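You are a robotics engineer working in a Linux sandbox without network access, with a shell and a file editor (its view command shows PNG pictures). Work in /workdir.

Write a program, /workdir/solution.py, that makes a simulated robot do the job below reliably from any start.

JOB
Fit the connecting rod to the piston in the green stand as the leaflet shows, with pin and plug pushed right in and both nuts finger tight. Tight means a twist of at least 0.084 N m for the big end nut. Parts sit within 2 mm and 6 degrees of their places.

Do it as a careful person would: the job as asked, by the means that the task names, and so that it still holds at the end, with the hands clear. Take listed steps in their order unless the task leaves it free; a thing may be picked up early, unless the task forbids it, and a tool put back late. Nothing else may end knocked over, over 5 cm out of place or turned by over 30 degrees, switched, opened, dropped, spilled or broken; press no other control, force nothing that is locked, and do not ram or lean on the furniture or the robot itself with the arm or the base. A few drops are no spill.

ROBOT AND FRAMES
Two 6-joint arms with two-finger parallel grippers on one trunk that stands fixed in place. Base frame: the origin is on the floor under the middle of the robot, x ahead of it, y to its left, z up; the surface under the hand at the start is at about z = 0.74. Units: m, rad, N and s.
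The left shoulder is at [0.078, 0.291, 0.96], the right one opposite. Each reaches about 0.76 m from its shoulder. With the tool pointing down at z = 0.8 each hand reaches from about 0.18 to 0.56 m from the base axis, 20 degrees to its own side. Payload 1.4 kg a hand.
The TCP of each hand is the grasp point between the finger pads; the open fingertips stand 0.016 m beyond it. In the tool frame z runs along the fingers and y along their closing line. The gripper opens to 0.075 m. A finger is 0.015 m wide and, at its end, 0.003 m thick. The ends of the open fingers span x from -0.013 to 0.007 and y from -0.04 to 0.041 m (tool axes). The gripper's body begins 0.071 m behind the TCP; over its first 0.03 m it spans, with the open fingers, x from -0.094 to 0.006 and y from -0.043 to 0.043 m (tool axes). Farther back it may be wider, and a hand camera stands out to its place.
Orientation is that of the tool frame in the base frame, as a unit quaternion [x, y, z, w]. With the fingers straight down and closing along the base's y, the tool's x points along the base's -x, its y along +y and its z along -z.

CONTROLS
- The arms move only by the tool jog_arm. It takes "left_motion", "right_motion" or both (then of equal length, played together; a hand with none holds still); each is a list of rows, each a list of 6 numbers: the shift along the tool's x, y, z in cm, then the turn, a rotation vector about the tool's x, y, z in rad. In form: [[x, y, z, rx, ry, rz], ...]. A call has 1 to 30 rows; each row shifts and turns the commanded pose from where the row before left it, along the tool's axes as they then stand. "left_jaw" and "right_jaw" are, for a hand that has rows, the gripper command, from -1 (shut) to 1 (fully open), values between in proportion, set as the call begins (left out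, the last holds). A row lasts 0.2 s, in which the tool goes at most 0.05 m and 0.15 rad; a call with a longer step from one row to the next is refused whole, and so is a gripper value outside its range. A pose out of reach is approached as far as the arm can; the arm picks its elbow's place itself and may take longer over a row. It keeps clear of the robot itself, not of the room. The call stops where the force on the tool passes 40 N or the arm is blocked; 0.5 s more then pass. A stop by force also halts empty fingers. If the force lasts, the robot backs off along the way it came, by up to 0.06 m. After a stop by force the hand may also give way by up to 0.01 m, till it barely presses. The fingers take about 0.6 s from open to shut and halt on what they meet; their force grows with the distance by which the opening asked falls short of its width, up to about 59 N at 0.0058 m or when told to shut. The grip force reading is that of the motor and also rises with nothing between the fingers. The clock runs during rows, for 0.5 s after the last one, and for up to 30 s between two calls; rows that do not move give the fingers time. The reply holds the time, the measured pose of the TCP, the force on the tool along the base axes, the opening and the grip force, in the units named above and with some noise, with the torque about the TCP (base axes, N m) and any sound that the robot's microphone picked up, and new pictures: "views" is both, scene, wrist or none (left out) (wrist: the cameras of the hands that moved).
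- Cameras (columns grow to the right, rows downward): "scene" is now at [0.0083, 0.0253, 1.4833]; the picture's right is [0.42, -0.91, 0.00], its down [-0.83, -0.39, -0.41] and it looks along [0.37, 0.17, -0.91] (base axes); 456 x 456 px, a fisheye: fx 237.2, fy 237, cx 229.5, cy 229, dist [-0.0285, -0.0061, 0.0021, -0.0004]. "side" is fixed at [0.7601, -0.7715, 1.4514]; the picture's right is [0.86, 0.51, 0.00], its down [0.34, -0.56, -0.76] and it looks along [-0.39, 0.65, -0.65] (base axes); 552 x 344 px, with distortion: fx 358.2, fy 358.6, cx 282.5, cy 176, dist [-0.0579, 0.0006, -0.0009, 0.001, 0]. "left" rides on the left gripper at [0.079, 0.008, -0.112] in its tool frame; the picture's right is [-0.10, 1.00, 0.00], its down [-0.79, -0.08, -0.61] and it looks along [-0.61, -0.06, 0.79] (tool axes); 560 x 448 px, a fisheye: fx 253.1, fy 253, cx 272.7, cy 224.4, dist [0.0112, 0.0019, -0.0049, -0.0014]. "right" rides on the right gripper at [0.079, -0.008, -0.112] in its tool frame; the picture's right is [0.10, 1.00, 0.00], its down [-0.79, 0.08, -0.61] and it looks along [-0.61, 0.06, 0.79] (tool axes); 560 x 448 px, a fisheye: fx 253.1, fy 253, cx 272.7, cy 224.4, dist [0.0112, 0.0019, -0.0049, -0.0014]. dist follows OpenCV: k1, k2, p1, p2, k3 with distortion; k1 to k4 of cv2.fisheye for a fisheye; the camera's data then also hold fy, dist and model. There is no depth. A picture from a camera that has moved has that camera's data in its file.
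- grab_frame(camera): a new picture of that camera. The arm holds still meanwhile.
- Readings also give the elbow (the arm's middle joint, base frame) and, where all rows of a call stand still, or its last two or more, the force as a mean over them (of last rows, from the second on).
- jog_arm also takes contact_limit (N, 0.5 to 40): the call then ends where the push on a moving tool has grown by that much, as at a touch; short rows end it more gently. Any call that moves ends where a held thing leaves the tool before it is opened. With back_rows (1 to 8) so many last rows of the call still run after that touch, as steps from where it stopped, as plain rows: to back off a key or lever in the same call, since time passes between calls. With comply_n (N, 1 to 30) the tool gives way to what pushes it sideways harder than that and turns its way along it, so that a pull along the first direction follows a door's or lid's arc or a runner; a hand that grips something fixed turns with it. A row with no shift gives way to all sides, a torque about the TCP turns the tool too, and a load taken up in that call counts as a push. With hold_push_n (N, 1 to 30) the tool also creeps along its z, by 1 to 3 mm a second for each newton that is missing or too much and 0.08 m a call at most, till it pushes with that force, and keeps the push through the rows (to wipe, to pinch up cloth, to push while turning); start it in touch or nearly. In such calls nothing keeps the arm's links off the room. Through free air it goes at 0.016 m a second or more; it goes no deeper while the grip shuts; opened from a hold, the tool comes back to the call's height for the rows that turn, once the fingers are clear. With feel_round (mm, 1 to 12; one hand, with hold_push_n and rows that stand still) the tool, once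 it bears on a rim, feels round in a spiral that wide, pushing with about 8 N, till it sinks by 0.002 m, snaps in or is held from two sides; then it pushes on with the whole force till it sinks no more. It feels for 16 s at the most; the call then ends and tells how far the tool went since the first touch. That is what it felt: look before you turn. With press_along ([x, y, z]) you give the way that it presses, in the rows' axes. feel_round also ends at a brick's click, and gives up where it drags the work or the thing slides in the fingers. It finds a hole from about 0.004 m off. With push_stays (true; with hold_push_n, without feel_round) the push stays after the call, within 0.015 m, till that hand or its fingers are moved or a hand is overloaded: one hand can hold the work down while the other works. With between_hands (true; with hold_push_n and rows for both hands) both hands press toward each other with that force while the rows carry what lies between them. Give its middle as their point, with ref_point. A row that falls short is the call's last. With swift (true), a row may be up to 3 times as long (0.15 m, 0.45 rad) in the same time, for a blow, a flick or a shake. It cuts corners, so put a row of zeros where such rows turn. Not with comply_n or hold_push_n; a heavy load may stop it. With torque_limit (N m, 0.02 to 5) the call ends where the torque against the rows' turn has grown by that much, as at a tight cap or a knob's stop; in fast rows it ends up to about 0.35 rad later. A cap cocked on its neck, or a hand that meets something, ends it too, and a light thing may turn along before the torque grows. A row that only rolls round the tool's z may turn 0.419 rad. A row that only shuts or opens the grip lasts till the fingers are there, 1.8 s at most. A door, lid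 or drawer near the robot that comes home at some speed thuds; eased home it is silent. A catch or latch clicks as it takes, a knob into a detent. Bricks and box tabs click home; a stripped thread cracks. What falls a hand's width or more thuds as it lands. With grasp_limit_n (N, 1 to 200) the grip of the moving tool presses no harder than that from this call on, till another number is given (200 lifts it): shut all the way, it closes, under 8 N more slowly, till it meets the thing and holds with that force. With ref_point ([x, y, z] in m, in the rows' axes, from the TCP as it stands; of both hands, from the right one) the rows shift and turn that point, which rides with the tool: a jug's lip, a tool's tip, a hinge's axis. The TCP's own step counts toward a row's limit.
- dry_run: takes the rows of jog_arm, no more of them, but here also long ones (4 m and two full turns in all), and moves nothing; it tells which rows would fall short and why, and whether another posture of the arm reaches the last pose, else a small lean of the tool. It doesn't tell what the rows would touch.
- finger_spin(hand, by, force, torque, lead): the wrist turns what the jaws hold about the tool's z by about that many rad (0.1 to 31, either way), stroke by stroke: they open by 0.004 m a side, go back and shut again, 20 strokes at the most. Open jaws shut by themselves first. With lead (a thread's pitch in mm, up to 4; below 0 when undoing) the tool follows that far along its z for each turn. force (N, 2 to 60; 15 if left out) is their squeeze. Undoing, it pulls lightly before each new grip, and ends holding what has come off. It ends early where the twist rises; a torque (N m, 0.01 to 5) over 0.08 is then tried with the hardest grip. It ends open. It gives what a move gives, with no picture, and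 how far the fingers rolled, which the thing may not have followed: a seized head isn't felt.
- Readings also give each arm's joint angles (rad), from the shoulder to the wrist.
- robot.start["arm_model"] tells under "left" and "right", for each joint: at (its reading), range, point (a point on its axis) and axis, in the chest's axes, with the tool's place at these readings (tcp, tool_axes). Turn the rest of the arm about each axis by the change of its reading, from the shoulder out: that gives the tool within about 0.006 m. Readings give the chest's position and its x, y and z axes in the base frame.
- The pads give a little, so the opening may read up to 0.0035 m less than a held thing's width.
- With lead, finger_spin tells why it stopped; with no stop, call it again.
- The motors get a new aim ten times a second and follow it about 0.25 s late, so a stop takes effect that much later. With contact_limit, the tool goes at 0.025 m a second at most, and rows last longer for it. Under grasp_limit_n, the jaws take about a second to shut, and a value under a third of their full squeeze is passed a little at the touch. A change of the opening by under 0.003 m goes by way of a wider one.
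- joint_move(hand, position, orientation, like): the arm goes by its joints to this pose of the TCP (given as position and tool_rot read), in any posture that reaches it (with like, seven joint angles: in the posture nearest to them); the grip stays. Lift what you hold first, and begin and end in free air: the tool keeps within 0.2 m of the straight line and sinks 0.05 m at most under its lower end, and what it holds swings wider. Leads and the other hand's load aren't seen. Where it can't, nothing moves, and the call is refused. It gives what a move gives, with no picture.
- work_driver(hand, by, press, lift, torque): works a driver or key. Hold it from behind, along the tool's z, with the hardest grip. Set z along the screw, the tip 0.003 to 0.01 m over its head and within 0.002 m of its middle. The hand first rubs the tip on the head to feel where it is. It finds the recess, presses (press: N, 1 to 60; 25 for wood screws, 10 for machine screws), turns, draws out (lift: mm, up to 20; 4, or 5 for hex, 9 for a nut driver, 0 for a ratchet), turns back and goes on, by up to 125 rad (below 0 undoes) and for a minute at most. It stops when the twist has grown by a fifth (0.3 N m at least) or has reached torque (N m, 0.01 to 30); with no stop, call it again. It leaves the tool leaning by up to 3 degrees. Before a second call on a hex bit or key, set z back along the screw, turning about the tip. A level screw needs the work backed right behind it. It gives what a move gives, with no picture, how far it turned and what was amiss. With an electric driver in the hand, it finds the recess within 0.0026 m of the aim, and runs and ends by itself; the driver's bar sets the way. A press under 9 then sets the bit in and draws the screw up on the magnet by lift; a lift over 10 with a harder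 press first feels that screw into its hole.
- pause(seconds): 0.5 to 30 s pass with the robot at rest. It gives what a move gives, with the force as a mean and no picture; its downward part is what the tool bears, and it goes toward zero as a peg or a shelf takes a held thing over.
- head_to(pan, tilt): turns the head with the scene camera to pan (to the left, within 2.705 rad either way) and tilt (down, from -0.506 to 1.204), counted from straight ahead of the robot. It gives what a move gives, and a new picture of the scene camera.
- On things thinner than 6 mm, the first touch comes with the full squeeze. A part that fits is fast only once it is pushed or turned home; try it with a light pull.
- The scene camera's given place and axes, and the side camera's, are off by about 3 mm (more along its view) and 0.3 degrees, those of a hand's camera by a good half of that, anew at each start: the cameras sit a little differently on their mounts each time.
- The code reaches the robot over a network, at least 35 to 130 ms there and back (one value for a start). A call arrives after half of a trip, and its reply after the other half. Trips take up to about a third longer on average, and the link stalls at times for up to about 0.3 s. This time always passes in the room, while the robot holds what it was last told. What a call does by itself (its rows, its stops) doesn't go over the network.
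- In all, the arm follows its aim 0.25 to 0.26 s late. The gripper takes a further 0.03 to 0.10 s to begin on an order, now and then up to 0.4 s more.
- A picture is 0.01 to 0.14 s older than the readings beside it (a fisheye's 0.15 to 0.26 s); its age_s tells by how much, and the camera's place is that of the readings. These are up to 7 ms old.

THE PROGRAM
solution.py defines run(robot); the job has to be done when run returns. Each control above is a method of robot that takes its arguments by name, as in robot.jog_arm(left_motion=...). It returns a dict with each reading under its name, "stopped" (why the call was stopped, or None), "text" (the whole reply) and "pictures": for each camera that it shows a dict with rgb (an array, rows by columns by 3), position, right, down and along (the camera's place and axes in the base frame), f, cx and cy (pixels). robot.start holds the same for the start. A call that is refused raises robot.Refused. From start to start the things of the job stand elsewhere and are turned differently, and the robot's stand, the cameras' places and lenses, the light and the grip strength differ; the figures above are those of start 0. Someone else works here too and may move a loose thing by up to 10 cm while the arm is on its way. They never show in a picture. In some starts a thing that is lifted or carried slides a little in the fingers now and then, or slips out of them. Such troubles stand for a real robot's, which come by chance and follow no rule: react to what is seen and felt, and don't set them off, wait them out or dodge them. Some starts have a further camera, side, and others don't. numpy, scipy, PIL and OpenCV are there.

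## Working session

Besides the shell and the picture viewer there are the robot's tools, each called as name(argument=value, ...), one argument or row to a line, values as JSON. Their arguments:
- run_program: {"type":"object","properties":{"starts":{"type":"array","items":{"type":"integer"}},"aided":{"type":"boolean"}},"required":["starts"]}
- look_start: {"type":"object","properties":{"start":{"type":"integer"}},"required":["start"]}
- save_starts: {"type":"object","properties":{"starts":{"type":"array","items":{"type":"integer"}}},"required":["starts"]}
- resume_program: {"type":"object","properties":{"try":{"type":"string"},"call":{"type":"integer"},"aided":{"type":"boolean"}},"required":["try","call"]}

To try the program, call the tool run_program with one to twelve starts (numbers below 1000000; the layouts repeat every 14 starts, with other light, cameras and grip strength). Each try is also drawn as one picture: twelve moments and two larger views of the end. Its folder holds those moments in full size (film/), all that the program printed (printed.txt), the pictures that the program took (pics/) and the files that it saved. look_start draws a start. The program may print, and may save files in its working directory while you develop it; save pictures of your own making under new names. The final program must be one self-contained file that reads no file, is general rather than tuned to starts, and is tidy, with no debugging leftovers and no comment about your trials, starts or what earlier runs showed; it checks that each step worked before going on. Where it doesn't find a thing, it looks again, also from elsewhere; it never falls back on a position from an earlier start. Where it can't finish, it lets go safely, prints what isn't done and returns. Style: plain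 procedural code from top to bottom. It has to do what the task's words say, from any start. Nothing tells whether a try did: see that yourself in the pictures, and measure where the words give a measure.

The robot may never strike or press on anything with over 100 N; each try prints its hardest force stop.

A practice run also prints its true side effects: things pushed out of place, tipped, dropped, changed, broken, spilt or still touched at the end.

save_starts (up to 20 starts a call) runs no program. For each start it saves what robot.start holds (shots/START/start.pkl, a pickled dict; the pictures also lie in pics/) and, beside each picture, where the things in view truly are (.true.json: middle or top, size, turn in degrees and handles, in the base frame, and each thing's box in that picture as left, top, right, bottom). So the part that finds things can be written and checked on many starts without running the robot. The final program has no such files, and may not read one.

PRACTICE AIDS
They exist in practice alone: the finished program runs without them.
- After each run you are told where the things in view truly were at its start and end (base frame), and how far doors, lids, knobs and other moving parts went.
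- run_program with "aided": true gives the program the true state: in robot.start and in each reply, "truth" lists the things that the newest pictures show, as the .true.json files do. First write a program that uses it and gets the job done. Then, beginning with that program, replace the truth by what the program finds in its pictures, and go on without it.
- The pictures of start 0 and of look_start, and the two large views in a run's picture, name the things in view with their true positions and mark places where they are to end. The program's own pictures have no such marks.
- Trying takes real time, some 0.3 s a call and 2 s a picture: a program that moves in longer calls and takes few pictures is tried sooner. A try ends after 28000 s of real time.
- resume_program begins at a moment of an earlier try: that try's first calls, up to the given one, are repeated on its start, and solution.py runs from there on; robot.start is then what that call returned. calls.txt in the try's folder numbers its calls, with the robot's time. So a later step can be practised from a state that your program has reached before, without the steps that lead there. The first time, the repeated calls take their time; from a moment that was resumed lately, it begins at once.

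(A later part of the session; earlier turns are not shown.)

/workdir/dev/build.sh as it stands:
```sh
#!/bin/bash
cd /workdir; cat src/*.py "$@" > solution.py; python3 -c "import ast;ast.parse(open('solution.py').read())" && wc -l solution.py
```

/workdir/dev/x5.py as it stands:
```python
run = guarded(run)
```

run_program(
  starts=[184,178,171,172,175],
  aided=true,
)

```text
start 184: the program ran to its end; ended at 566 s after 293 calls; force stops 0; side effects: none; picture: runs/056_start184/film.png
truly, at the start (base frame, m): connecting rod middle [0.411, 0.254, 0.749], turned -76.0 degrees; gudgeon pin middle [0.365, -0.002, 0.758], turned -65.0 degrees; pin plug middle [0.385, -0.043, 0.758], turned -65.0 degrees; bearing shell middle [0.309, 0.02, 0.75], turned -62.0 degrees; rod cap middle [0.493, 0.14, 0.752], turned 133.0 degrees; big end nut middle [0.551, -0.01, 0.746], turned -55.0 degrees; big end nut middle [0.621, -0.073, 0.746], turned 149.0 degrees; pin block middle [0.386, -0.047, 0.747], turned -65.0 degrees; engine piston middle [0.57, 0.1, 0.781], turned -90.0 degrees
truly, at the end (base frame, m): connecting rod middle [0.57, 0.1, 0.852], turned 89.0 degrees; gudgeon pin middle [0.571, 0.1, 0.786], turned -92.0 degrees; pin plug middle [0.551, 0.1, 0.786], turned -92.0 degrees; bearing shell middle [0.309, 0.02, 0.75], turned -62.0 degrees; rod cap middle [0.493, 0.14, 0.752], turned 133.0 degrees; big end nut middle [0.551, -0.01, 0.746], turned -55.0 degrees; big end nut middle [0.621, -0.073, 0.746], turned 149.0 degrees; engine piston middle [0.57, 0.1, 0.781], turned -92.0 degrees; pin block middle [0.386, -0.047, 0.747], turned -65.0 degrees; leaflet middle [0.791, -0.142, 0.873], turned -91.0 degrees

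start 178: the program ran to its end; ended at 431 s after 226 calls; force stops 0; side effects: none; picture: runs/056_start178/film.png
truly, at the start (base frame, m): connecting rod middle [0.459, 0.091, 0.749], turned -107.0 degrees; gudgeon pin middle [0.407, -0.115, 0.758], turned -79.0 degrees; pin plug middle [0.418, -0.159, 0.758], turned -79.0 degrees; bearing shell middle [0.539, -0.11, 0.75], turned -47.0 degrees; rod cap middle [0.54, 0.319, 0.752], turned -155.0 degrees; big end nut middle [0.62, -0.187, 0.746], turned 132.0 degrees; big end nut middle [0.556, -0.237, 0.746], turned -108.0 degrees; pin block middle [0.417, -0.163, 0.747], turned -79.0 degrees; engine piston middle [0.62, -0.05, 0.781], turned -90.0 degrees
truly, at the end (base frame, m): connecting rod middle [0.62, -0.05, 0.852], turned 89.0 degrees; gudgeon pin middle [0.621, -0.05, 0.786], turned -92.0 degrees; pin plug middle [0.601, -0.05, 0.786], turned -92.0 degrees; bearing shell middle [0.539, -0.11, 0.75], turned -47.0 degrees; rod cap middle [0.54, 0.319, 0.752], turned -155.0 degrees; big end nut middle [0.62, -0.187, 0.746], turned 132.0 degrees; big end nut middle [0.556, -0.237, 0.746], turned -108.0 degrees; engine piston middle [0.62, -0.05, 0.781], turned -92.0 degrees; pin block middle [0.417, -0.164, 0.747], turned -79.0 degrees; leaflet middle [0.814, -0.388, 0.873], turned -77.0 degrees

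start 171: the program ran to its end; ended at 416 s after 215 calls; force stops 0; side effects: none; picture: runs/056_start171/film.png
truly, at the start (base frame, m): connecting rod middle [0.7, -0.204, 0.749], turned -167.0 degrees; gudgeon pin middle [0.424, -0.385, 0.758], turned -151.0 degrees; pin plug middle [0.385, -0.408, 0.758], turned -151.0 degrees; bearing shell middle [0.489, -0.236, 0.75], turned 116.0 degrees; rod cap middle [0.523, -0.075, 0.752], turned -8.0 degrees; big end nut middle [0.576, -0.457, 0.746], turned -133.0 degrees; big end nut middle [0.505, -0.475, 0.746], turned 134.0 degrees; pin block middle [0.381, -0.409, 0.747], turned -151.0 degrees; leaflet middle [0.482, -0.719, 0.873], turned -131.0 degrees
truly, at the end (base frame, m): connecting rod middle [0.545, -0.332, 0.852], turned 44.0 degrees; gudgeon pin middle [0.545, -0.333, 0.786], turned -138.0 degrees; pin plug middle [0.532, -0.319, 0.786], turned -138.0 degrees; bearing shell middle [0.489, -0.236, 0.75], turned 116.0 degrees; rod cap middle [0.523, -0.075, 0.752], turned -8.0 degrees; big end nut middle [0.576, -0.457, 0.746], turned -133.0 degrees; big end nut middle [0.505, -0.475, 0.746], turned 134.0 degrees; engine piston middle [0.545, -0.333, 0.781], turned -138.0 degrees; pin block middle [0.38, -0.409, 0.747], turned -151.0 degrees; leaflet middle [0.482, -0.719, 0.873], turned -131.0 degrees

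start 172: the program ran to its end; ended at 551 s after 293 calls; force stops 0; side effects: none; picture: runs/056_start172/film.png
truly, at the start (base frame, m): connecting rod middle [0.368, 0.232, 0.749], turned -36.0 degrees; gudgeon pin middle [0.422, 0.086, 0.758], turned -33.0 degrees; pin plug middle [0.461, 0.062, 0.758], turned -33.0 degrees; bearing shell middle [0.482, 0.218, 0.75], turned 19.0 degrees; rod cap middle [0.573, 0.408, 0.752], turned -13.0 degrees; big end nut middle [0.719, 0.219, 0.746], turned 84.0 degrees; big end nut middle [0.683, 0.078, 0.746], turned -76.0 degrees; engine piston middle [0.545, 0.262, 0.781], turned -45.0 degrees; pin block middle [0.464, 0.059, 0.747], turned -33.0 degrees
truly, at the end (base frame, m): connecting rod middle [0.545, 0.262, 0.852], turned 135.0 degrees; gudgeon pin middle [0.545, 0.262, 0.786], turned -44.0 degrees; pin plug middle [0.531, 0.248, 0.786], turned -44.0 degrees; bearing shell middle [0.482, 0.218, 0.75], turned 19.0 degrees; rod cap middle [0.573, 0.408, 0.752], turned -13.0 degrees; big end nut middle [0.719, 0.219, 0.746], turned 84.0 degrees; big end nut middle [0.683, 0.078, 0.746], turned -76.0 degrees; engine piston middle [0.545, 0.262, 0.781], turned -44.0 degrees; pin block middle [0.465, 0.058, 0.747], turned -33.0 degrees

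start 175: the program ran to its end; ended at 484 s after 258 calls; force stops 0; side effects: none; picture: runs/056_start175/film.png
truly, at the start (base frame, m): connecting rod middle [0.487, 0.26, 0.749], turned -97.0 degrees; gudgeon pin middle [0.457, -0.018, 0.758], turned -60.0 degrees; pin plug middle [0.481, -0.056, 0.758], turned -60.0 degrees; bearing shell middle [0.523, 0.087, 0.75], turned 61.0 degrees; rod cap middle [0.437, 0.156, 0.752], turned -84.0 degrees; big end nut middle [0.608, 0.025, 0.746], turned 167.0 degrees; big end nut middle [0.669, -0.094, 0.746], turned 72.0 degrees; engine piston middle [0.62, 0.15, 0.781], turned -90.0 degrees; pin block middle [0.482, -0.061, 0.747], turned -60.0 degrees
truly, at the end (base frame, m): connecting rod middle [0.62, 0.15, 0.852], turned 90.0 degrees; gudgeon pin middle [0.621, 0.15, 0.786], turned -89.0 degrees; pin plug middle [0.601, 0.15, 0.786], turned -92.0 degrees; bearing shell middle [0.523, 0.087, 0.75], turned 61.0 degrees; rod cap middle [0.437, 0.156, 0.752], turned -84.0 degrees; big end nut middle [0.608, 0.025, 0.746], turned 167.0 degrees; big end nut middle [0.669, -0.094, 0.746], turned 72.0 degrees; engine piston middle [0.62, 0.15, 0.781], turned -89.0 degrees; pin block middle [0.482, -0.062, 0.747], turned -60.0 degrees; leaflet middle [0.835, -0.108, 0.873], turned -89.0 degrees
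```

```bash
cd /workdir; for d in runs/056_*; do echo == $d; awk '/CHECKPOINT pindone/{p=1} /Traceback/{p=0} p' $d/log.txt | grep -v "  fit\|  trim\|  work\|File\|~~\|\^\^\|near\|CHECK" | cut -c1-150 | head -26; done
```

```text
== runs/056_start171
[147 292s 398s] recognise block 1 0.8217421
[147 292s 400s] plan plug right 1.8 [-1.   0.1  0.2  0.5] 0.5367110865180791
[153 306s 415s]   shut 14.399999999999999 [-0.   0.7 -0.5]
[154 309s 419s] grasp plug right 14.399999999999999 [ 0.   0.   0.5  0.   0.  -0. ]
[162 329s 447s] recognise plug 1 0.6826861
[164 334s 455s] recognise plug 1 0.7981665
[164 334s 455s] plan plug right 0.3 None 0.32128079752735517
[181 362s 486s]   shut 14.399999999999999 [-0.6 -0.3  0.4]
[182 365s 490s] grasp plug right 14.399999999999999 [ 0.6  0.  -0.4  0.   0.   0. ]
[192 379s 517s] enter 0 0 [-17.9  -0.5   0.1]
[198 386s 529s] enter 0 0 [-9.9  0.1 -0.4]
[215 416s 571s] in_work plug True [ 0.7 -0.   0.1] [-0.  -0.1  0.1] [([0.532, -0.319, 0.786], -138.0, 90)]
[215 416s 571s]   copper 0.7816317
== runs/056_start172
[144 272s 366s] recognise block 1 0.9272147
[144 272s 370s] plan plug right 1.8 [-0.8  0.2  0.5  0.5] 1.1226707864116372
[153 297s 398s]   shut 14.5 [-1.   0.1  0. ]
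[154 300s 402s] grasp plug right 14.5 [ 1.  0. -0.  0.  0.  0.]
[163 323s 432s] recognise plug 2 0.739823
[166 336s 449s] recognise plug 1 0.876117
[166 336s 449s] plan plug left 0.4 None 0.4341178761612025
[183 367s 483s]   shut 14.5 [-1.2  0.4  0.1]
[184 370s 487s] grasp plug left 14.5 [ 1.2  0.  -0.1  0.   0.   0. ]
[199 387s 517s] enter 0 0 [-18.2   0.4   0.2]
[207 397s 534s] enter 0 0 [-10.3  -0.2  -0.1]
[224 437s 589s] recognise plug 2 0.76331186
[226 442s 596s] recognise plug 1 0.7535699
[226 442s 597s] plan plug left 1.2 None 1.167177025447596
[240 475s 629s]   shut 14.5 [-0.5  0.4  0. ]
[241 478s 632s] grasp plug left 14.5 [ 0.5  0.  -0.   0.   0.   0. ]
[253 492s 655s] enter 0 0 [-17.    1.2  -0.4]
[258 498s 664s] enter 0 0 [-9.1 -0.2  0.5]
[270 513s 690s] enter -2 0 [-9.6 -0.2 -1.5]
[293 551s 745s] in_work plug True [ 0.8 -0.1  0.2] [-0.   0.   0.1] [([0.531, 0.248, 0.786], -44.0, 88)]
[293 551s 745s]   copper 0.9335593
== runs/056_start175
[175 343s 446s] recognise block 1 0.946457
[175 343s 449s] plan plug right 1.6 [-0.9  0.4  0.2  0.4] 1.0514917678701579
[184 362s 468s]   shut 14.6 [ 0.2 -0.1  0.9]
[185 365s 472s] grasp plug right 14.6 [-0.2  0.  -0.9  0.   0.   0. ]
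[193 380s 495s] recognise plug 2 0.7142421
[195 386s 503s] recognise plug 1 0.70947707
[195 386s 503s] plan plug left 0.5 None 0.5193691552129538
[210 415s 532s]   shut 14.399999999999999 [-0.1  0.1 -0.6]
[211 418s 535s] grasp plug left 14.399999999999999 [0.1 0.  0.6 0.  0.  0. ]
[228 436s 565s] enter 0 0 [-17.1   0.8   0. ]
[235 444s 574s] enter 0 0 [-9.  -0.   0.9]
[258 484s 633s] in_work plug True [ 0.6 -0.1  0.1] [-0.   0.3  0.1] [([0.601, 0.15, 0.786], -92.0, 88)]
[258 484s 633s]   copper 0.7867241
== runs/056_start178
[143 281s 367s] recognise block 1 0.98282504
[143 281s 371s] plan plug right 1.5 [-0.9 -0.2  0.3  0.5] 0.43761566997553863
[152 301s 393s]   shut 14.6 [ 0.6 -0.4 -0.1]
[153 304s 397s] grasp plug right 14.5 [-0.6  0.   0.1  0.   0.   0. ]
[161 322s 421s] recognise plug 2 0.7669548
[164 333s 436s] recognise plug 1 0.72330976
[164 333s 436s] plan plug right 0.3 None 0.2573291611320925
[177 355s 462s]   shut 14.399999999999999 [ 0.  -0.1  0.4]
[178 358s 466s] grasp plug right 14.399999999999999 [-0.   0.  -0.4  0.   0.   0. ]
[192 375s 495s] enter 0 0 [-16.4  -0.5   0.8]
[201 385s 510s] enter 0 0 [-9.8 -0.2 -0.8]
[226 430s 582s] in_work plug True [ 0.6 -0.   0. ] [-0.  -0.1  0.1] [([0.601, -0.05, 0.786], -92.0, 88)]
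[226 430s 582s]   copper 0.86904335
== runs/056_start184
[157 316s 414s] recognise block 1 0.9108512
[157 316s 419s] plan plug right 1.6 [-0.9  0.5  0.1  0.4] 0.51447692289009
[172 342s 446s]   shut 14.5 [ 0.6 -1.   0.2]
[173 345s 449s] grasp plug right 14.5 [-0.6  0.  -0.2  0.   0.   0. ]
[181 364s 478s] recognise plug 2 0.8502659
[183 371s 488s] recognise plug 1 0.87057555
[183 371s 488s] plan plug left 0.4 None 0.445661449129679
[194 399s 519s]   shut 14.3 [-0.  -0.9 -0.1]
[195 402s 523s] grasp plug left 14.3 [0.  0.  0.1 0.  0.  0. ]
[209 420s 553s] enter 0 0 [-16.4   0.4   0.8]
[214 426s 562s] enter 0 0 [-9.9 -0.4 -0.5]
[231 466s 614s] recognise plug 2 0.7829055
[233 475s 623s] recognise plug 1 0.8380501
[233 475s 623s] plan plug right 0.5 None 0.4552795729198701
[242 493s 642s]   shut 14.5 [-0.5  0.5 -0.5]
[243 496s 645s] grasp plug right 14.5 [0.5 0.  0.5 0.  0.  0. ]
[262 517s 678s] enter 0 0 [-17.4   0.5   0. ]
[268 524s 687s] enter 0 0 [-8.8 -0.1 -1.2]
[293 566s 753s] in_work plug True [0.3 0.  0.1] [-0.  -0.   0.1] [([0.551, 0.1, 0.786], -92.0, 90)]
[293 566s 753s]   copper 0.9093473
```

```bash
cd /workdir; awk '$1>="[184" && $1<="[224" && length($1)==4' runs/056_start172/log.txt | cut -c1-160; echo; awk '$1>="[195" && $1<="[231" && length($1)==4' runs/056_start184/log.txt | cut -c1-160
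```

```text
[184 370s 487s] grasp plug left 14.5 [ 1.2  0.  -0.1  0.   0.   0. ]
[185 370s 489s]   fit ['plug'] 0.85 [-0.2 -0.2  0.1 -2.  -8.  -1.1]
[185 370s 489s] CHECKPOINT plug
[188 375s 497s]   fit ['stand'] 0.72 [-0.1  1.1  0.4  1.8 -0.8  2.1]
[188 375s 497s]   fit ['piston'] 0.74 [ 0.1  0.5  0.  -0.1 -0.2 -0. ]
[188 375s 497s]   fit ['plug'] 0.63 [-0.2 -0.3 -1.4  0.4 -0.1 -1. ]
[190 378s 503s]   fit ['stand'] 0.73 [ 0.3  0.8  0.3  1.3 -0.7  1.4]
[190 378s 503s]   fit ['piston'] 0.60 [ 0.1  0.3 -0.1  0.   0.1  0.3]
[190 378s 503s]   fit ['piston'] 0.59 [ 0.8  1.2 -0.2  0.5  1.1 -1.6]
[190 378s 503s]   fit ['plug'] 0.43 [-0.1 -0.1 -0.4 -1.2  1.3 -0.1]
[190 378s 503s] near [-21.6  -2.3   1.7] [-0.5 -0.3 -0.2] lag [-1.1 -0.2 -2.8  3.  -5.3 -2.1]
[191 380s 505s]   trim True 1 [-0.2 -0.9 -0.5]
[196 384s 513s]   trim True 5 [-1.   0.2 -0.3]
[199 387s 517s]   trim True 3 [-1.1 -0.6  0.2]
[199 387s 517s] enter 0 0 [-18.2   0.4   0.2]
[200 389s 520s]   work 0.5 0 [-0.8  1.2  0.9]
[201 390s 522s]   work 0.5 0 [-0.8  1.   1. ]
[202 392s 526s]   work 1.5 0 [1.6 0.8 1.9]
[203 393s 527s]   trim True 1 [-0.1  0.6 -0.3]
[205 395s 531s]   trim True 2 [ 0.4 -0.4  0.6]
[207 397s 534s]   trim True 2 [-0.6 -0.9 -0.1]
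[207 397s 534s] enter 0 0 [-10.3  -0.2  -0.1]
[208 398s 537s]   work 0.5 0 [-4.1 -0.6 -0.6]
[209 400s 540s]   work 1.5 0 [-3.7 -0.9 -0. ]
[210 403s 546s]   work 1.5 0.7 [-3.5 -0.3 -0. ]
[212 405s 551s]   fit ['stand'] 0.68 [-0.  -0.8  0.4  0.  -0.8 -1.3]
[212 405s 551s]   fit ['piston'] 0.55 [ 0.  -0.1  0.1 -0.  -0.1 -0.2]
[212 405s 551s]   fit ['piston'] 0.58 [ 0.4  0.3  0.1 -0.3 -0.6 -0.1]
[212 405s 551s]   fit ['plug'] 0.24 [-0.1 -0.1 -0.5 -4.1  4.1 -0.1]
[224 437s 586s]   fit ['block'] 0.79 [ 0.4 -1.1  0.5 -0.1 -0.8 -2.5]
[224 437s 588s]   fit ['plug'] 0.57 [-4.   0.9 -0.8 -0.   0.  39.9]
[224 437s 588s]   fit ['plug'] 0.56 [-4.1  0.9 -0.5  0.   0.  32.4]
[224 437s 588s]   fit ['plug'] 0.54 [-4.1  0.9 -0.8 -0.   0.  80.5]
[224 437s 589s] recognise plug 2 0.76331186
[224 437s 589s]   fit ['plug'] 0.70 [ 0.2  0.6 -1.4 16.  70.7 -4.2]

[195 402s 523s] grasp plug left 14.3 [0.  0.  0.1 0.  0.  0. ]
[196 402s 525s]   fit ['plug'] 0.83 [ -0.   -0.2   0.3  -9.7 -21.5   0.1]
[196 402s 525s] CHECKPOINT plug
[199 408s 535s]   fit ['stand'] 0.75 [-0.2  0.1 -0.   0.2 -0.3  0.2]
[199 408s 535s]   fit ['piston'] 0.81 [ 0.2  0.2 -0.1 -0.1 -0.2 -1.2]
[199 408s 535s]   fit ['plug'] 0.66 [-0.3 -0.  -2.1  0.  23.6 -0.1]
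[201 411s 541s]   fit ['stand'] 0.75 [ 0.3  0.6  0.2  0.2 -1.1  1.7]
[201 411s 541s]   fit ['piston'] 0.70 [-0.1  0.1  0.   0.2 -0.  -0.2]
[201 411s 541s]   fit ['plug'] 0.56 [ 0.  -0.  -0.1 -0.   1.1 -0.1]
[201 411s 541s] near [-22.6  -2.3   2.3] [ 0.2 -0.1 -0.2] lag [ 4.1 -0.  -3.  -5.   6.  -0.8]
[203 414s 545s]   trim True 2 [-0.8  0.2  0.1]
[207 418s 550s]   trim True 4 [ 0.4 -0.3 -0.3]
[209 420s 553s]   trim True 2 [0.6 0.3 0.8]
[209 420s 553s] enter 0 0 [-16.4   0.4   0.8]
[210 422s 555s]   work 0.5 0 [-0.2 -0.5  0.1]
[210 422s 555s]   trim True 0 [-0.5 -0.5  0.1]
[212 424s 558s]   trim True 2 [-1.1  0.1 -0.6]
[214 426s 562s]   trim True 2 [-0.7 -0.4 -0.5]
[214 426s 562s] enter 0 0 [-9.9 -0.4 -0.5]
[215 427s 564s]   work 0.5 0 [-2.3  0.1 -0.4]
[216 429s 567s]   work 1.5 0 [-1.7  0.1  0.2]
[217 432s 572s]   work 1.5 0.7 [-1.8 -0.1 -0. ]
[219 434s 576s]   fit ['stand'] 0.73 [ 0.1  0.1  0.1 -1.1 -0.9  0.9]
[219 434s 576s]   fit ['piston'] 0.65 [ 0.1  0.  -0.2 -0.1  0.2 -0.5]
[219 434s 576s]   fit ['plug'] 0.20 [-0.1 -0.  -0.2  0.1 -3.7 -0.9]
[231 466s 611s]   fit ['block'] 0.80 [ 1.3  0.7  2.9  5.1 -0.7 -1.4]
[231 466s 612s]   fit ['plug'] 0.48 [-1.8  1.2 -0.9 -0.  -0.  36.5]
[231 466s 612s]   fit ['plug'] 0.45 [ -1.7   1.1  -0.7  -0.   -0.  -60.2]
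[231 466s 612s]   fit ['plug'] 0.47 [-1.4  0.9 -0.6 -0.  -0.  -3.9]
[231 466s 613s]   fit ['plug'] 0.38 [  15.1   -1.    -0.6    0.    -0.  -161.1]
[231 466s 613s]   fit ['plug'] 0.36 [  15.1   -1.    -0.7    0.    -0.  -266.9]
[231 466s 613s]   fit ['plug'] 0.37 [  15.4   -1.3   -0.4   -0.     0.  -235.6]
[231 466s 614s] recognise plug 2 0.7829055
[231 466s 614s]   fit ['plug'] 0.77 [  0.3  -1.4  -2.7  57.6  99.7 -10.1]
```

```bash
cd /workdir; cp -r src old/src_057; dev/build.sh dev/practice.py dev/x5.py
```

```text
2219 solution.py
```

run_program(
  starts=[189,190,191,192,193,194,195,196,197,198],
  aided=true,
)

```text
start 189: the program ran to its end; ended at 1472 s after 657 calls; force stops 0; side effects: none; picture: runs/057_start189/film.png
truly, at the start (base frame, m): connecting rod middle [0.487, 0.26, 0.749], turned -97.0 degrees; gudgeon pin middle [0.457, -0.018, 0.758], turned -60.0 degrees; pin plug middle [0.481, -0.056, 0.758], turned -60.0 degrees; bearing shell middle [0.523, 0.087, 0.75], turned 61.0 degrees; rod cap middle [0.437, 0.156, 0.752], turned -84.0 degrees; big end nut middle [0.608, 0.025, 0.746], turned 167.0 degrees; big end nut middle [0.669, -0.094, 0.746], turned 72.0 degrees; engine piston middle [0.62, 0.15, 0.781], turned -90.0 degrees; pin block middle [0.482, -0.061, 0.747], turned -60.0 degrees
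truly, at the end (base frame, m): connecting rod middle [0.62, 0.15, 0.852], turned 89.0 degrees; gudgeon pin middle [0.621, 0.15, 0.786], turned -90.0 degrees; pin plug middle [0.602, 0.15, 0.786], turned -90.0 degrees; bearing shell middle [0.62, 0.15, 0.881], turned 89.0 degrees; rod cap middle [0.62, 0.15, 0.903], turned -91.0 degrees; big end nut middle [0.62, 0.124, 0.921], turned 171.0 degrees; big end nut middle [0.62, 0.176, 0.921], turned 56.0 degrees
All parts are fitted.

start 190: the program ran to its end; ended at 1513 s after 684 calls; force stops 0; side effects: none; picture: runs/057_start190/film.png
truly, at the start (base frame, m): connecting rod middle [0.507, 0.19, 0.749], turned -105.0 degrees; gudgeon pin middle [0.447, -0.136, 0.758], turned -128.0 degrees; pin plug middle [0.42, -0.173, 0.758], turned -128.0 degrees; bearing shell middle [0.503, -0.012, 0.75], turned -164.0 degrees; rod cap middle [0.404, -0.006, 0.752], turned -28.0 degrees; big end nut middle [0.568, -0.135, 0.746], turned 93.0 degrees; big end nut middle [0.546, -0.205, 0.746], turned -139.0 degrees; pin block middle [0.417, -0.175, 0.747], turned -128.0 degrees; engine piston middle [0.57, 0.0, 0.781], turned -90.0 degrees
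truly, at the end (base frame, m): connecting rod middle [0.57, 0.0, 0.852], turned 90.0 degrees; gudgeon pin middle [0.571, 0.0, 0.786], turned -90.0 degrees; pin plug middle [0.551, 0.0, 0.786], turned -90.0 degrees; bearing shell middle [0.57, 0.0, 0.881], turned 90.0 degrees; rod cap middle [0.57, -0.001, 0.903], turned -90.0 degrees; big end nut middle [0.57, -0.026, 0.921], turned 32.0 degrees; big end nut middle [0.57, 0.026, 0.921], turned 156.0 degrees
All parts are fitted.

start 191: the program ran to its end; ended at 1613 s after 718 calls; force stops 0; side effects: none; picture: runs/057_start191/film.png
truly, at the start (base frame, m): connecting rod middle [0.668, 0.229, 0.749], turned -100.0 degrees; gudgeon pin middle [0.347, -0.01, 0.758], turned -74.0 degrees; pin plug middle [0.361, -0.053, 0.758], turned -74.0 degrees; bearing shell middle [0.484, -0.006, 0.75], turned -88.0 degrees; rod cap middle [0.454, 0.188, 0.752], turned -21.0 degrees; big end nut middle [0.523, -0.089, 0.746], turned -86.0 degrees; big end nut middle [0.521, -0.161, 0.746], turned -56.0 degrees; pin block middle [0.361, -0.058, 0.747], turned -74.0 degrees; engine piston middle [0.57, 0.1, 0.781], turned -90.0 degrees
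truly, at the end (base frame, m): connecting rod middle [0.57, 0.1, 0.852], turned 90.0 degrees; gudgeon pin middle [0.571, 0.1, 0.786], turned -90.0 degrees; pin plug middle [0.551, 0.1, 0.786], turned -90.0 degrees; bearing shell middle [0.57, 0.1, 0.881], turned -90.0 degrees; rod cap middle [0.57, 0.1, 0.903], turned -89.0 degrees; big end nut middle [0.57, 0.126, 0.921], turned -74.0 degrees; big end nut middle [0.57, 0.074, 0.921], turned -80.0 degrees
Trying again: the rod slipped out of the fingers.
All parts are fitted.

start 192: the program ran to its end; ended at 1950 s after 954 calls; force stops 0; side effects: none; picture: runs/057_start192/film.png
truly, at the start (base frame, m): connecting rod middle [0.459, 0.091, 0.749], turned -107.0 degrees; gudgeon pin middle [0.407, -0.115, 0.758], turned -79.0 degrees; pin plug middle [0.418, -0.159, 0.758], turned -79.0 degrees; bearing shell middle [0.539, -0.11, 0.75], turned -47.0 degrees; rod cap middle [0.54, 0.319, 0.752], turned -155.0 degrees; big end nut middle [0.62, -0.187, 0.746], turned 132.0 degrees; big end nut middle [0.556, -0.237, 0.746], turned -108.0 degrees; pin block middle [0.417, -0.163, 0.747], turned -79.0 degrees; engine piston middle [0.62, -0.05, 0.781], turned -90.0 degrees
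truly, at the end (base frame, m): connecting rod middle [0.62, -0.05, 0.852], turned 90.0 degrees; gudgeon pin middle [0.621, -0.05, 0.786], turned -90.0 degrees; pin plug middle [0.601, -0.05, 0.786], turned -58.0 degrees; bearing shell middle [0.62, -0.05, 0.881], turned -90.0 degrees; rod cap middle [0.621, -0.05, 0.903], turned 91.0 degrees; big end nut middle [0.62, -0.076, 0.921], turned 87.0 degrees; big end nut middle [0.621, -0.024, 0.921], turned -146.0 degrees
All parts are fitted.

start 193: the program ran to its end; ended at 1404 s after 644 calls; force stops 0; side effects: none; picture: runs/057_start193/film.png
truly, at the start (base frame, m): connecting rod middle [0.543, 0.168, 0.749], turned -82.0 degrees; gudgeon pin middle [0.41, -0.054, 0.758], turned -70.0 degrees; pin plug middle [0.427, -0.095, 0.758], turned -70.0 degrees; bearing shell middle [0.55, -0.166, 0.75], turned 14.0 degrees; rod cap middle [0.689, 0.225, 0.752], turned 160.0 degrees; big end nut middle [0.638, -0.143, 0.746], turned 31.0 degrees; big end nut middle [0.517, -0.16, 0.746], turned 56.0 degrees; pin block middle [0.427, -0.1, 0.747], turned -70.0 degrees; engine piston middle [0.57, 0.0, 0.781], turned -90.0 degrees
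truly, at the end (base frame, m): connecting rod middle [0.57, 0.0, 0.852], turned 90.0 degrees; gudgeon pin middle [0.571, 0.0, 0.786], turned -90.0 degrees; pin plug middle [0.551, 0.0, 0.786], turned -91.0 degrees; bearing shell middle [0.57, 0.0, 0.881], turned 90.0 degrees; rod cap middle [0.571, 0.0, 0.903], turned 91.0 degrees; big end nut middle [0.57, -0.026, 0.921], turned -29.0 degrees; big end nut middle [0.57, 0.026, 0.921], turned 40.0 degrees
All parts are fitted.

start 194: the program ran to its end; ended at 1471 s after 678 calls; force stops 0; side effects: none; picture: runs/057_start194/film.png
truly, at the start (base frame, m): connecting rod middle [0.551, 0.184, 0.749], turned -114.0 degrees; gudgeon pin middle [0.533, -0.217, 0.758], turned -107.0 degrees; pin plug middle [0.521, -0.261, 0.758], turned -107.0 degrees; bearing shell middle [0.415, -0.068, 0.75], turned -116.0 degrees; rod cap middle [0.404, 0.123, 0.752], turned 48.0 degrees; big end nut middle [0.56, -0.156, 0.746], turned 80.0 degrees; big end nut middle [0.598, -0.167, 0.746], turned 117.0 degrees; engine piston middle [0.57, 0.0, 0.781], turned -90.0 degrees; pin block middle [0.519, -0.265, 0.747], turned -107.0 degrees
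truly, at the end (base frame, m): connecting rod middle [0.57, 0.0, 0.852], turned 90.0 degrees; gudgeon pin middle [0.571, 0.0, 0.786], turned -90.0 degrees; pin plug middle [0.551, 0.0, 0.786], turned -90.0 degrees; bearing shell middle [0.57, 0.0, 0.881], turned -90.0 degrees; rod cap middle [0.571, 0.0, 0.903], turned 91.0 degrees; big end nut middle [0.57, 0.026, 0.921], turned 102.0 degrees; big end nut middle [0.57, -0.026, 0.921], turned 92.0 degrees
Trying again: the cap slipped out of the fingers.
All parts are fitted.

start 195: the program ran to its end; ended at 1492 s after 674 calls; force stops 0; side effects: none; picture: runs/057_start195/film.png
truly, at the start (base frame, m): connecting rod middle [0.623, 0.21, 0.749], turned -65.0 degrees; gudgeon pin middle [0.445, -0.099, 0.758], turned -122.0 degrees; pin plug middle [0.422, -0.138, 0.758], turned -122.0 degrees; bearing shell middle [0.625, -0.162, 0.75], turned -13.0 degrees; rod cap middle [0.4, 0.241, 0.752], turned 17.0 degrees; big end nut middle [0.516, -0.149, 0.746], turned -162.0 degrees; big end nut middle [0.523, -0.211, 0.746], turned -138.0 degrees; pin block middle [0.418, -0.141, 0.747], turned -122.0 degrees
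truly, at the end (base frame, m): connecting rod middle [0.57, 0.0, 0.852], turned 90.0 degrees; gudgeon pin middle [0.571, 0.0, 0.786], turned -90.0 degrees; pin plug middle [0.551, 0.0, 0.786], turned -89.0 degrees; bearing shell middle [0.57, 0.0, 0.881], turned -90.0 degrees; rod cap middle [0.571, 0.0, 0.903], turned 91.0 degrees; big end nut middle [0.57, -0.026, 0.921], turned -149.0 degrees; big end nut middle [0.57, 0.026, 0.921], turned -145.0 degrees
All parts are fitted.

start 196: the program ran to its end; ended at 1390 s after 621 calls; force stops 0; side effects: none; picture: runs/057_start196/film.png
truly, at the start (base frame, m): connecting rod middle [0.432, 0.104, 0.749], turned -76.0 degrees; gudgeon pin middle [0.45, -0.119, 0.758], turned -76.0 degrees; pin plug middle [0.462, -0.163, 0.758], turned -76.0 degrees; bearing shell middle [0.437, -0.025, 0.75], turned 27.0 degrees; rod cap middle [0.402, 0.307, 0.752], turned -13.0 degrees; big end nut middle [0.645, -0.196, 0.746], turned 20.0 degrees; big end nut middle [0.617, -0.313, 0.746], turned 2.0 degrees; engine piston middle [0.57, 0.0, 0.781], turned -90.0 degrees; pin block middle [0.462, -0.167, 0.747], turned -76.0 degrees
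truly, at the end (base frame, m): connecting rod middle [0.57, 0.0, 0.852], turned 90.0 degrees; gudgeon pin middle [0.571, 0.0, 0.786], turned -90.0 degrees; pin plug middle [0.551, 0.0, 0.786], turned -90.0 degrees; bearing shell middle [0.57, 0.0, 0.881], turned 90.0 degrees; rod cap middle [0.571, 0.0, 0.903], turned -89.0 degrees; big end nut middle [0.57, 0.026, 0.921], turned -21.0 degrees; big end nut middle [0.57, -0.026, 0.921], turned -28.0 degrees
All parts are fitted.

start 197: the program ran to its end; ended at 1585 s after 736 calls; force stops 1, the hardest at 40 N; side effects: none; picture: runs/057_start197/film.png
truly, at the start (base frame, m): connecting rod middle [0.581, 0.2, 0.749], turned -121.0 degrees; gudgeon pin middle [0.436, -0.129, 0.758], turned -91.0 degrees; pin plug middle [0.437, -0.174, 0.758], turned -91.0 degrees; bearing shell middle [0.626, 0.074, 0.75], turned 19.0 degrees; rod cap middle [0.429, -0.03, 0.752], turned 163.0 degrees; big end nut middle [0.684, -0.016, 0.746], turned 102.0 degrees; big end nut middle [0.504, -0.106, 0.746], turned -47.0 degrees; engine piston middle [0.57, 0.0, 0.781], turned -90.0 degrees; pin block middle [0.435, -0.179, 0.747], turned -91.0 degrees
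truly, at the end (base frame, m): connecting rod middle [0.57, 0.0, 0.852], turned 90.0 degrees; gudgeon pin middle [0.571, 0.0, 0.786], turned -90.0 degrees; pin plug middle [0.551, 0.0, 0.786], turned -91.0 degrees; bearing shell middle [0.571, 0.0, 0.881], turned 90.0 degrees; rod cap middle [0.571, 0.0, 0.903], turned 91.0 degrees; big end nut middle [0.57, -0.026, 0.921], turned 32.0 degrees; big end nut middle [0.57, 0.026, 0.921], turned -84.0 degrees
All parts are fitted.

start 198: the program ran to its end; ended at 2112 s after 909 calls; force stops 0; side effects: none; picture: runs/057_start198/film.png
truly, at the start (base frame, m): connecting rod middle [0.411, 0.254, 0.749], turned -76.0 degrees; gudgeon pin middle [0.365, -0.002, 0.758], turned -65.0 degrees; pin plug middle [0.385, -0.043, 0.758], turned -65.0 degrees; bearing shell middle [0.309, 0.02, 0.75], turned -62.0 degrees; rod cap middle [0.493, 0.14, 0.752], turned 133.0 degrees; big end nut middle [0.551, -0.01, 0.746], turned -55.0 degrees; big end nut middle [0.621, -0.073, 0.746], turned 149.0 degrees; engine piston middle [0.57, 0.1, 0.781], turned -90.0 degrees; pin block middle [0.386, -0.047, 0.747], turned -65.0 degrees
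truly, at the end (base frame, m): connecting rod middle [0.57, 0.1, 0.852], turned 90.0 degrees; gudgeon pin middle [0.571, 0.1, 0.786], turned -90.0 degrees; pin plug middle [0.551, 0.1, 0.786], turned -90.0 degrees; bearing shell middle [0.57, 0.1, 0.881], turned -90.0 degrees; rod cap middle [0.571, 0.1, 0.903], turned 91.0 degrees; big end nut middle [0.57, 0.126, 0.921], turned -74.0 degrees; big end nut middle [0.57, 0.074, 0.921], turned 161.0 degrees
Trying again: the plug was not found.
All parts are fitted.
```

```bash
cd /workdir; cat dev/ov.sh; dev/ov.sh runs/057_* | cut -c1-420
```

```text
#!/bin/bash
for d in "$@"; do echo -n "${d#*start}: "; sed -n '/CHECKPOINT cal/,$p' $d/log.txt | grep "enter\|CHECKPOINT.*done\|SLIP\| grasp \| plan " | awk '{ if ($4=="enter") printf "e"; else if ($4=="plan") printf "p"; else if ($4=="grasp") printf "g"; else if ($4=="SLIPPED") printf "!"; else printf " %s%s(%s) ", $5,$6, substr($1,2)} END {print ""}' | sed 's/done//g; s/pg/G/g'; done
189: GGee rod(100) Ge pin(154) Gee plug(206) Ge shell(245) Ge cap(276) GGe nut1(445)  plug(459) Ge nut2(643)  plug(655) 
190: GGee rod(100) Ge pin(171) Gee plug(235) GGe shell(280) Ge cap(326) Ge nut1(495)  plug(512) Ge nut2(667)  plug(682) 
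191: GG!Gee rod(136) GGeee pin(230) Gee plug(284) Ge shell(321) Ge cap(351) Ge nut1(507)  plug(533) Ge nut2(678)  plug(716) 
192: Gee rod(92) Ge pin(150) pGGeeGeeGGee plug(399) Ge shell(431) GGe cap(492) Ge nut1(715)  plug(734) Ge nut2(936)  plug(953) 
193: GGee rod(98) Ge pin(152) Gee plug(207) GGe shell(256) GGe cap(313) Ge nut1(462)  plug(479) Ge nut2(623)  plug(643) 
194: GGee rod(105) Ge pin(163) Gee plug(228) Ge shell(255) p!Ge cap(316) Ge nut1(488)  plug(507) Ge nut2(660)  plug(677) 
195: GGee rod(105) Ge pin(157) Gee plug(219) Ge shell(259) Ge cap(303) Ge nut1(461)  plug(480) GGe nut2(654)  plug(673) 
196: GGee rod(104) Ge pin(159) Gee plug(224) Ge shell(253) Ge cap(286) Ge nut1(438)  plug(455) Ge nut2(602)  plug(620) 
197: GGee rod(111) Ge pin(160) Gee plug(212) pGGe shell(292) Ge cap(324) Ge nut1(494)  plug(512) GGe nut2(713)  plug(735) 
198: GGee rod(103) Ge pin(155) pGGeeGGee plug(445) GGee shell(508) Ge cap(549) Ge nut1(700)  plug(720) Gee nut2(878)  plug(907) 
```

```bash
cd /workdir; for d in runs/057_start192 runs/057_start198; do echo == $d; awk '/CHECKPOINT pindone/{p=1} /plugdone/{p=0} p' $d/log.txt | grep -v "  fit\|  trim\|File\|~~\|\^\^\|CHECK\|survey" | cut -c1-130 | head -130; done
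```

```text
== runs/057_start192
[153 282s 401s] recognise block 1 0.995083
[153 282s 402s] plan plug right 0.4 None 0.4368795870246583
[164 302s 421s]   shut 0.8 [-1.1 -1.4 -1.4]
[168 311s 431s] recognise block 1 1.0025984
[168 311s 434s] plan plug right 1.4 [-0.9 -0.1  0.3  0.5] 0.4263633426880999
[176 328s 451s]   shut 14.5 [-1.   0.3 -0.9]
[177 331s 454s] grasp plug right 14.5 [1.  0.  0.9 0.  0.  0. ]
[185 347s 475s] recognise plug 2 0.8019839
[187 351s 481s] recognise plug 1 0.8250288
[187 351s 481s] plan plug right 0.3 None 0.25227938971015906
[202 374s 504s]   shut 14.5 [0.6 0.4 0.4]
[203 376s 507s] grasp plug right 14.5 [-0.6  0.  -0.4  0.   0.   0. ]
[209 385s 523s] near [-22.5   0.5   0.3] [0.  0.3 0.4] lag [ 1.5 -3.7 -1.9 -8.8  5.8  3.4]
[221 397s 537s] enter 0 0 [-17.2  -0.2   0.4]
[222 399s 540s]   work 0.5 0 [0.5 1.7 1. ]
[232 408s 554s] enter 0 0 [-11.5  -0.5  -1.1]
[233 410s 556s]   work 0.5 0 [-0.5  1.4 -1.1]
[234 411s 559s]   work 0.5 0 [-0.7  1.1 -1. ]
[235 412s 561s]   work 1.5 0 [-0.6  1.2 -1.3]
[236 416s 567s]   work 1.5 0.7 [-0.3  1.4 -1.3]
[237 418s 570s]   work 1 0 [-4.8  1.7 -3.4]
[238 419s 572s]   work 3 0 [-4.4  2.2 -3.5]
[239 423s 579s]   work 3 0.7 [-5.   1.6 -4.2]
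[249 443s 605s] recognise plug 2 0.68211204
[252 453s 614s] recognise plug 1 0.8018452
[252 453s 615s] plan plug right 0.6 None 0.5955511047271224
[260 470s 631s]   shut 14.5 [-1.   0.2 -0.1]
[261 472s 635s] grasp plug right 14.5 [1.  0.  0.1 0.  0.  0. ]
[267 480s 650s] near [-20.4   1.6   1.7] [ 0.4 -0.3  0.2] lag [ 0.1 -4.1 -2.9  4.3  5.   1.7]
[273 486s 657s] enter 0 0 [-16.6  -0.4  -1.1]
[274 488s 659s]   work 0.5 0 [1.3 2.4 4.1]
[281 494s 669s] enter 0 0 [-8.7  0.4  0.3]
[282 496s 671s]   work 0.5 0 [-0.3  1.   1.3]
[283 497s 673s]   work 1.5 0 [0.3 1.1 1.8]
[284 499s 676s]   work 1 0 [-1.2 -0.1 -1.9]
[285 500s 678s]   work 1 0 [-1.7 -0.  -1.8]
[286 502s 681s]   work 3 0 [-1.3  0.2 -2.4]
[287 505s 688s]   work 3 0.7 [-1.7  0.4 -2.5]
[297 519s 702s]   work 1 0 [3.3 4.  6.8]
[300 525s 711s] in_work plug True [2.  0.1 0.3] [-0.   0.4 -0.1] [([0.558, -0.03, 0.747], 144.0, 73)]
[300 525s 711s]   copper 0.12059116
[302 530s 717s] in_work plug True [-1. -0. -0.] [-0.  -0.   0.1] [([0.558, -0.03, 0.747], 144.0, 73)]
[302 530s 717s]   copper 0.099250436
[304 535s 724s] recognise plug 2 0.8021398
[306 539s 730s] recognise plug 1 0.39513668
[311 555s 751s] recognise plug 2 0.77333593
[313 560s 758s] recognise plug 1 0.7662012
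[313 560s 759s] plan plug left 2.4 [ 0.2  1.  -0.2  0.4] []
[326 590s 785s]   shut 14.5 [ 0.3 -0.3 -0.5]
[327 593s 788s] grasp plug left 14.5 [-0.3  0.   0.5 -0.  -0.   0. ]
[336 615s 811s] recognise plug 2 0.7180836
[339 624s 822s] recognise plug 1 0.7855484
[339 624s 822s] plan plug right 0.3 None 0.28210048546413974
[357 656s 851s]   shut 14.5 [ 1.8 -0.3  1.3]
[358 659s 854s] grasp plug right 14.5 [-1.8  0.  -1.3  0.   0.   0. ]
[364 667s 870s] near [-23.8   1.2   0.4] [0.1 0.3 0.5] lag [-0.7 -0.4 -8.  -4.6  8.5  2.1]
[372 675s 879s] enter 0 0 [-17.7   0.1  -1.1]
[373 677s 881s]   work 0.5 0 [2.4 1.4 3.4]
[378 682s 888s] enter 0 0 [-8.7 -0.1  0.9]
[379 683s 890s]   work 0.5 0 [-0.1  1.   2.5]
[380 685s 893s]   work 1 0 [-1.8 -0.6 -0.1]
[381 686s 896s]   work 1 0 [-0.5  0.2 -0.1]
[382 688s 898s]   work 3 0 [-0.5  0.4 -0.7]
[383 691s 905s]   work 3 0.7 [-0.6  0.  -0.8]
[395 706s 922s]   work 1 0 [-0.4  1.4  1.8]
[396 708s 924s]   work 4 0 [-0.1  1.7  1.5]
[399 714s 931s] in_work plug True [0.3 0.1 0.2] [0. 0. 0.] [([0.601, -0.049, 0.786], -91.0, 90)]
[399 714s 931s]   copper 0.9036317
== runs/057_start198
[157 324s 437s] recognise block 1 0.97030044
[157 324s 437s] plan plug right 0.5 None 0.5160229257499754
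[167 342s 456s] NOTE jog_arm stopped in row 4 (right hand): the held thing left the tool; the commanded pose is now the measured o
[168 342s 458s]   shut 0.0 [ 0.9  0.3 -0. ]
[172 352s 471s] recognise block 1 0.986556
[174 357s 478s] recognise block 1 1.0142794
[177 368s 492s] recognise plug 2 0.41962257
[183 390s 515s] recognise plug 2 0.18445402
[189 410s 538s] recognise plug 2 0
[195 428s 558s] recognise plug 2 0
[199 442s 574s] recognise plug 2 0.23432903
[203 460s 590s] recognise plug 2 0.4807634
[208 478s 607s] recognise plug 1 0.4731739
[210 485s 614s] recognise plug 2 0
[213 497s 626s] recognise plug 1 0
[215 503s 633s] recognise plug 1 0
[218 514s 645s] recognise plug 1 0
[220 518s 650s] recognise plug 1 0
[222 522s 655s] recognise plug 1 0
[224 525s 660s] recognise plug 1 0
[227 536s 671s] recognise plug 1 0
[230 546s 681s] recognise plug 1 0
[233 555s 692s] recognise plug 1 0
[235 559s 697s] recognise plug 1 0
[237 563s 702s] recognise plug 1 0
[239 567s 707s] recognise plug 1 0
[241 573s 714s] recognise plug 1 0
[243 579s 720s] recognise plug 1 0
[243 579s 720s] Traceback (most recent call last):
    arm = pick(job, name)
    locate(job, name)
    raise Unfinished("the %s was not found" % name)
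<run_path>.Unfinished: the plug was not found

[247 591s 733s] recognise block 1 1.0006562
[249 595s 739s] recognise block 1 0.9375675
[251 600s 745s] recognise plug 2 0
[257 621s 767s] recognise plug 2 0.20242722
[263 642s 788s] recognise plug 2 0
[269 659s 806s] recognise plug 2 0
[271 664s 812s] recognise plug 2 0
[275 679s 827s] recognise plug 2 0.46270493
[277 684s 835s] recognise plug 1 0.544014
[277 684s 839s] plan plug left 4.3 [-0.3  0.9  0.   0.3] 2.635352529987184
[292 711s 862s]   shut 15.6 [-0.2  1.1 -0.4]
[293 714s 865s] grasp plug left 15.6 [0.2 0.  0.4 0.  0.  0. ]
[301 730s 882s] recognise plug 1 0.73699653
[303 736s 889s] recognise plug 1 0.7012898
[303 736s 889s] plan plug left 0.6 None 0.5812894369063026
[315 754s 907s]   shut 14.3 [-1.4 -0.  -0. ]
[316 757s 910s] grasp plug left 14.3 [1.4 0.  0.  0.  0.  0. ]
[322 768s 926s] near [-23.3  -2.6   1.7] [-0.2  0.2 -0.4] lag [ 3.5  1.2 -3.5 -8.6 -8.  -0.9]
[329 776s 936s] enter 0 0 [-16.9  -0.5  -0.6]
[330 777s 938s]   work 0.5 0 [ 0.1 -1.7  2.3]
[333 780s 942s] enter 0 0 [-9.9  0.6 -0.5]
[334 782s 945s]   work 0.5 0 [-1.6  0.4  1.1]
[335 783s 947s]   work 1.5 0 [-1.1  0.4  1.7]
[336 787s 952s]   work 1.5 0.7 [-0.3 -0.3  0.4]
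[337 788s 955s]   work 1 0 [-0.3  0.2 -1.4]
[338 790s 957s]   work 1 0 [ 0.1  0.3 -1.2]
[353 810s 979s]   work 1 0 [ 2.6 -3.1  4.5]
[356 817s 989s] in_work plug True [2.5 0.1 0.1] [ 0.   0.3 -0.9] [([0.42, 0.102, 0.747], 81.0, 73)]
[356 817s 989s]   copper 0.028108
[358 820s 994s] in_work plug True [ 2.  -0.1  0.3] [-0.   0.3  0. ] [([0.42, 0.102, 0.747], 81.0, 73)]
[358 820s 994s]   copper 0.047666073
[362 834s 1010s] recognise plug 2 0.76507545
[367 851s 1027s] recognise plug 1 0.7845713
[367 851s 1029s] plan plug left 1.8 [-0.   1.   0.2  0.4] []
[376 870s 1047s]   shut 14.3 [ 0.4  2.6 -0.9]
[377 874s 1050s] grasp plug left 14.3 [-0.4  0.   0.9 -0.  -0.   0. ]
[385 891s 1070s] recognise plug 2 0.82905364
[387 896s 1076s] recognise plug 1 0.7382018
[387 896s 1076s] plan plug right 0.4 None 0.4097669357634187
[399 923s 1101s]   shut 14.6 [-0.6  0.1 -0.1]
[400 926s 1104s] grasp plug right 14.6 [0.6 0.  0.1 0.  0.  0. ]
[407 936s 1122s] near [-23.2  -1.   -1.8] [-0.1 -1.2  0.2] lag [ 1.5 -5.9 -3.9 -5.5  3.8 -1.2]
[418 948s 1136s] enter 0 0 [-16.8   1.2  -0.3]
[419 950s 1138s]   work 0.5 0 [ 2.6 -1.   2.7]
[426 957s 1147s] enter 0 0 [-8.4  0.  -0.4]
[427 959s 1149s]   work 0.5 0 [-1.  -0.1 -0.2]
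[428 960s 1152s]   work 1.5 0 [ 1.5 -1.7  0. ]
[429 962s 1155s]   work 1 0 [-2.5  0.2 -1. ]
[430 964s 1157s]   work 3 0 [-2.1 -1.  -0.7]
[431 967s 1164s]   work 3 0.7 [-1.9 -1.1 -0.4]
[440 981s 1181s]   work 1 0 [-1.8 -1.   0.8]
[441 982s 1184s]   work 4 0 [-1.5 -2.   1.3]
[442 986s 1190s]   work 8 0.7 [-0.6 -3.4  2.4]
[445 992s 1198s] in_work plug True [0.5 0.1 0.1] [0.  0.1 0.1] [([0.551, 0.101, 0.786], -92.0, 90)]
[445 992s 1198s]   copper 0.87032723
```

```bash
cd /workdir; grep -n "NOTE" runs/057_*/log.txt | cut -c1-200 | head -20; n=$(grep -n "NOTE.*force" runs/057_start197/log.txt | head -1 | cut -d: -f1); sed -n "$((n-14)),$((n+10))p" runs/057_start197/log.txt | cut -c1-170
```

```text
runs/057_start191/log.txt:47:[85 191s 281s] NOTE jog_arm stopped in row 20 (left hand): the held thing left the tool; the commanded pose is now the measured one heard: thud | stopped in row 20 (left h
runs/057_start194/log.txt:195:[277 519s 706s] NOTE jog_arm stopped in row 11 (left hand): the held thing left the tool; the commanded pose is now the measured one stopped in row 11 (left hand): the he
runs/057_start197/log.txt:156:[235 436s 600s] NOTE jog_arm stopped in row 3 (left hand): the force on the tool passed its limit at 40 N (the readings are from after the stop); the commanded pose is no
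runs/057_start197/log.txt:533:[672 1469s 2444s] NOTE jog_arm stopped in row 5 (right hand): the held thing left the tool; the commanded pose is now the measured one stopped in row 5 (right hand): the 
runs/057_start198/log.txt:107:[167 342s 456s] NOTE jog_arm stopped in row 4 (right hand): the held thing left the tool; the commanded pose is now the measured one stopped in row 4 (right hand): the he
[208 388s 548s]   work 4 0 [-0.8  0.4  0.3]
[209 392s 554s]   work 8 0.7 [-0.1 -0.   1.5]
[212 398s 563s]   fit ['stand'] 0.83 [-0.5 -0.1  0.   0.1  1.5  0.7]
[212 398s 564s]   fit ['piston'] 0.76 [ 0.6  0.3 -0.1 -0.2 -0.3 -2. ]
[212 398s 564s]   fit ['plug'] 0.85 [ 0.5 -0.1  0.1 -0.5 -0.1 -1.7]
[212 398s 564s] in_work plug True [ 0.5 -0.   0. ] [-0. -0. -0.] [([0.551, 0.0, 0.786], -91.0, 88)]
[212 398s 564s]   copper 0.96089435
[212 398s 564s] CHECKPOINT plugin
[212 398s 564s] CHECKPOINT plugdone
[216 413s 578s] recognise shell 1 0.8481873
[216 413s 578s]   fit ['shell'] 0.91 [ -0.1   0.9   0.2 -60.7 188.5   3. ]
[216 413s 578s] plan shell left 1.6 None 1.648076791103954
[219 418s 584s]   fit ['shell'] 0.88 [ 1.6 -0.2  0.2  0.8  3.7 -1.9]
[229 430s 595s]   trim False 9 [ 1.8 -0.2  4.1]
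[235 436s 600s] NOTE jog_arm stopped in row 3 (left hand): the force on the tool passed its limit at 40 N (the readings are from after the stop); the commanded pose is no
[236 437s 601s]   trim False 6 [ 1.5  1.5 -2.6]
[237 441s 604s]   shut 0.0 [9.4 0.7 4.6]
[241 448s 615s]   fit ['shell'] 0.41 [ -12.3    6.1   -5.     0.     0.  -164.1]
[241 448s 615s]   fit ['shell'] 0.38 [-1.4 -8.2  0.5  0.  -0.  23.4]
[241 448s 615s]   fit ['shell'] 0.44 [-2.1  1.3  0.6 -0.   0.  96. ]
[241 448s 617s]   fit ['shell'] 0.44 [  -7.4   10.    -1.3   -0.    -0.  -376.2]
[241 448s 617s]   fit ['shell'] 0.40 [  -8.2    7.1   -2.6   -0.    -0.  -142. ]
[241 448s 617s]   fit ['shell'] 0.37 [ -0.5   3.   -0.   -0.    0.  -21.7]
[241 448s 619s]   fit ['shell'] 0.33 [ 2.3 -1.9  1.5  0.   0.  -9.9]
[241 448s 619s]   fit ['shell'] 0.33 [   2.2   -1.9    1.4    0.     0.  -110.1]
```

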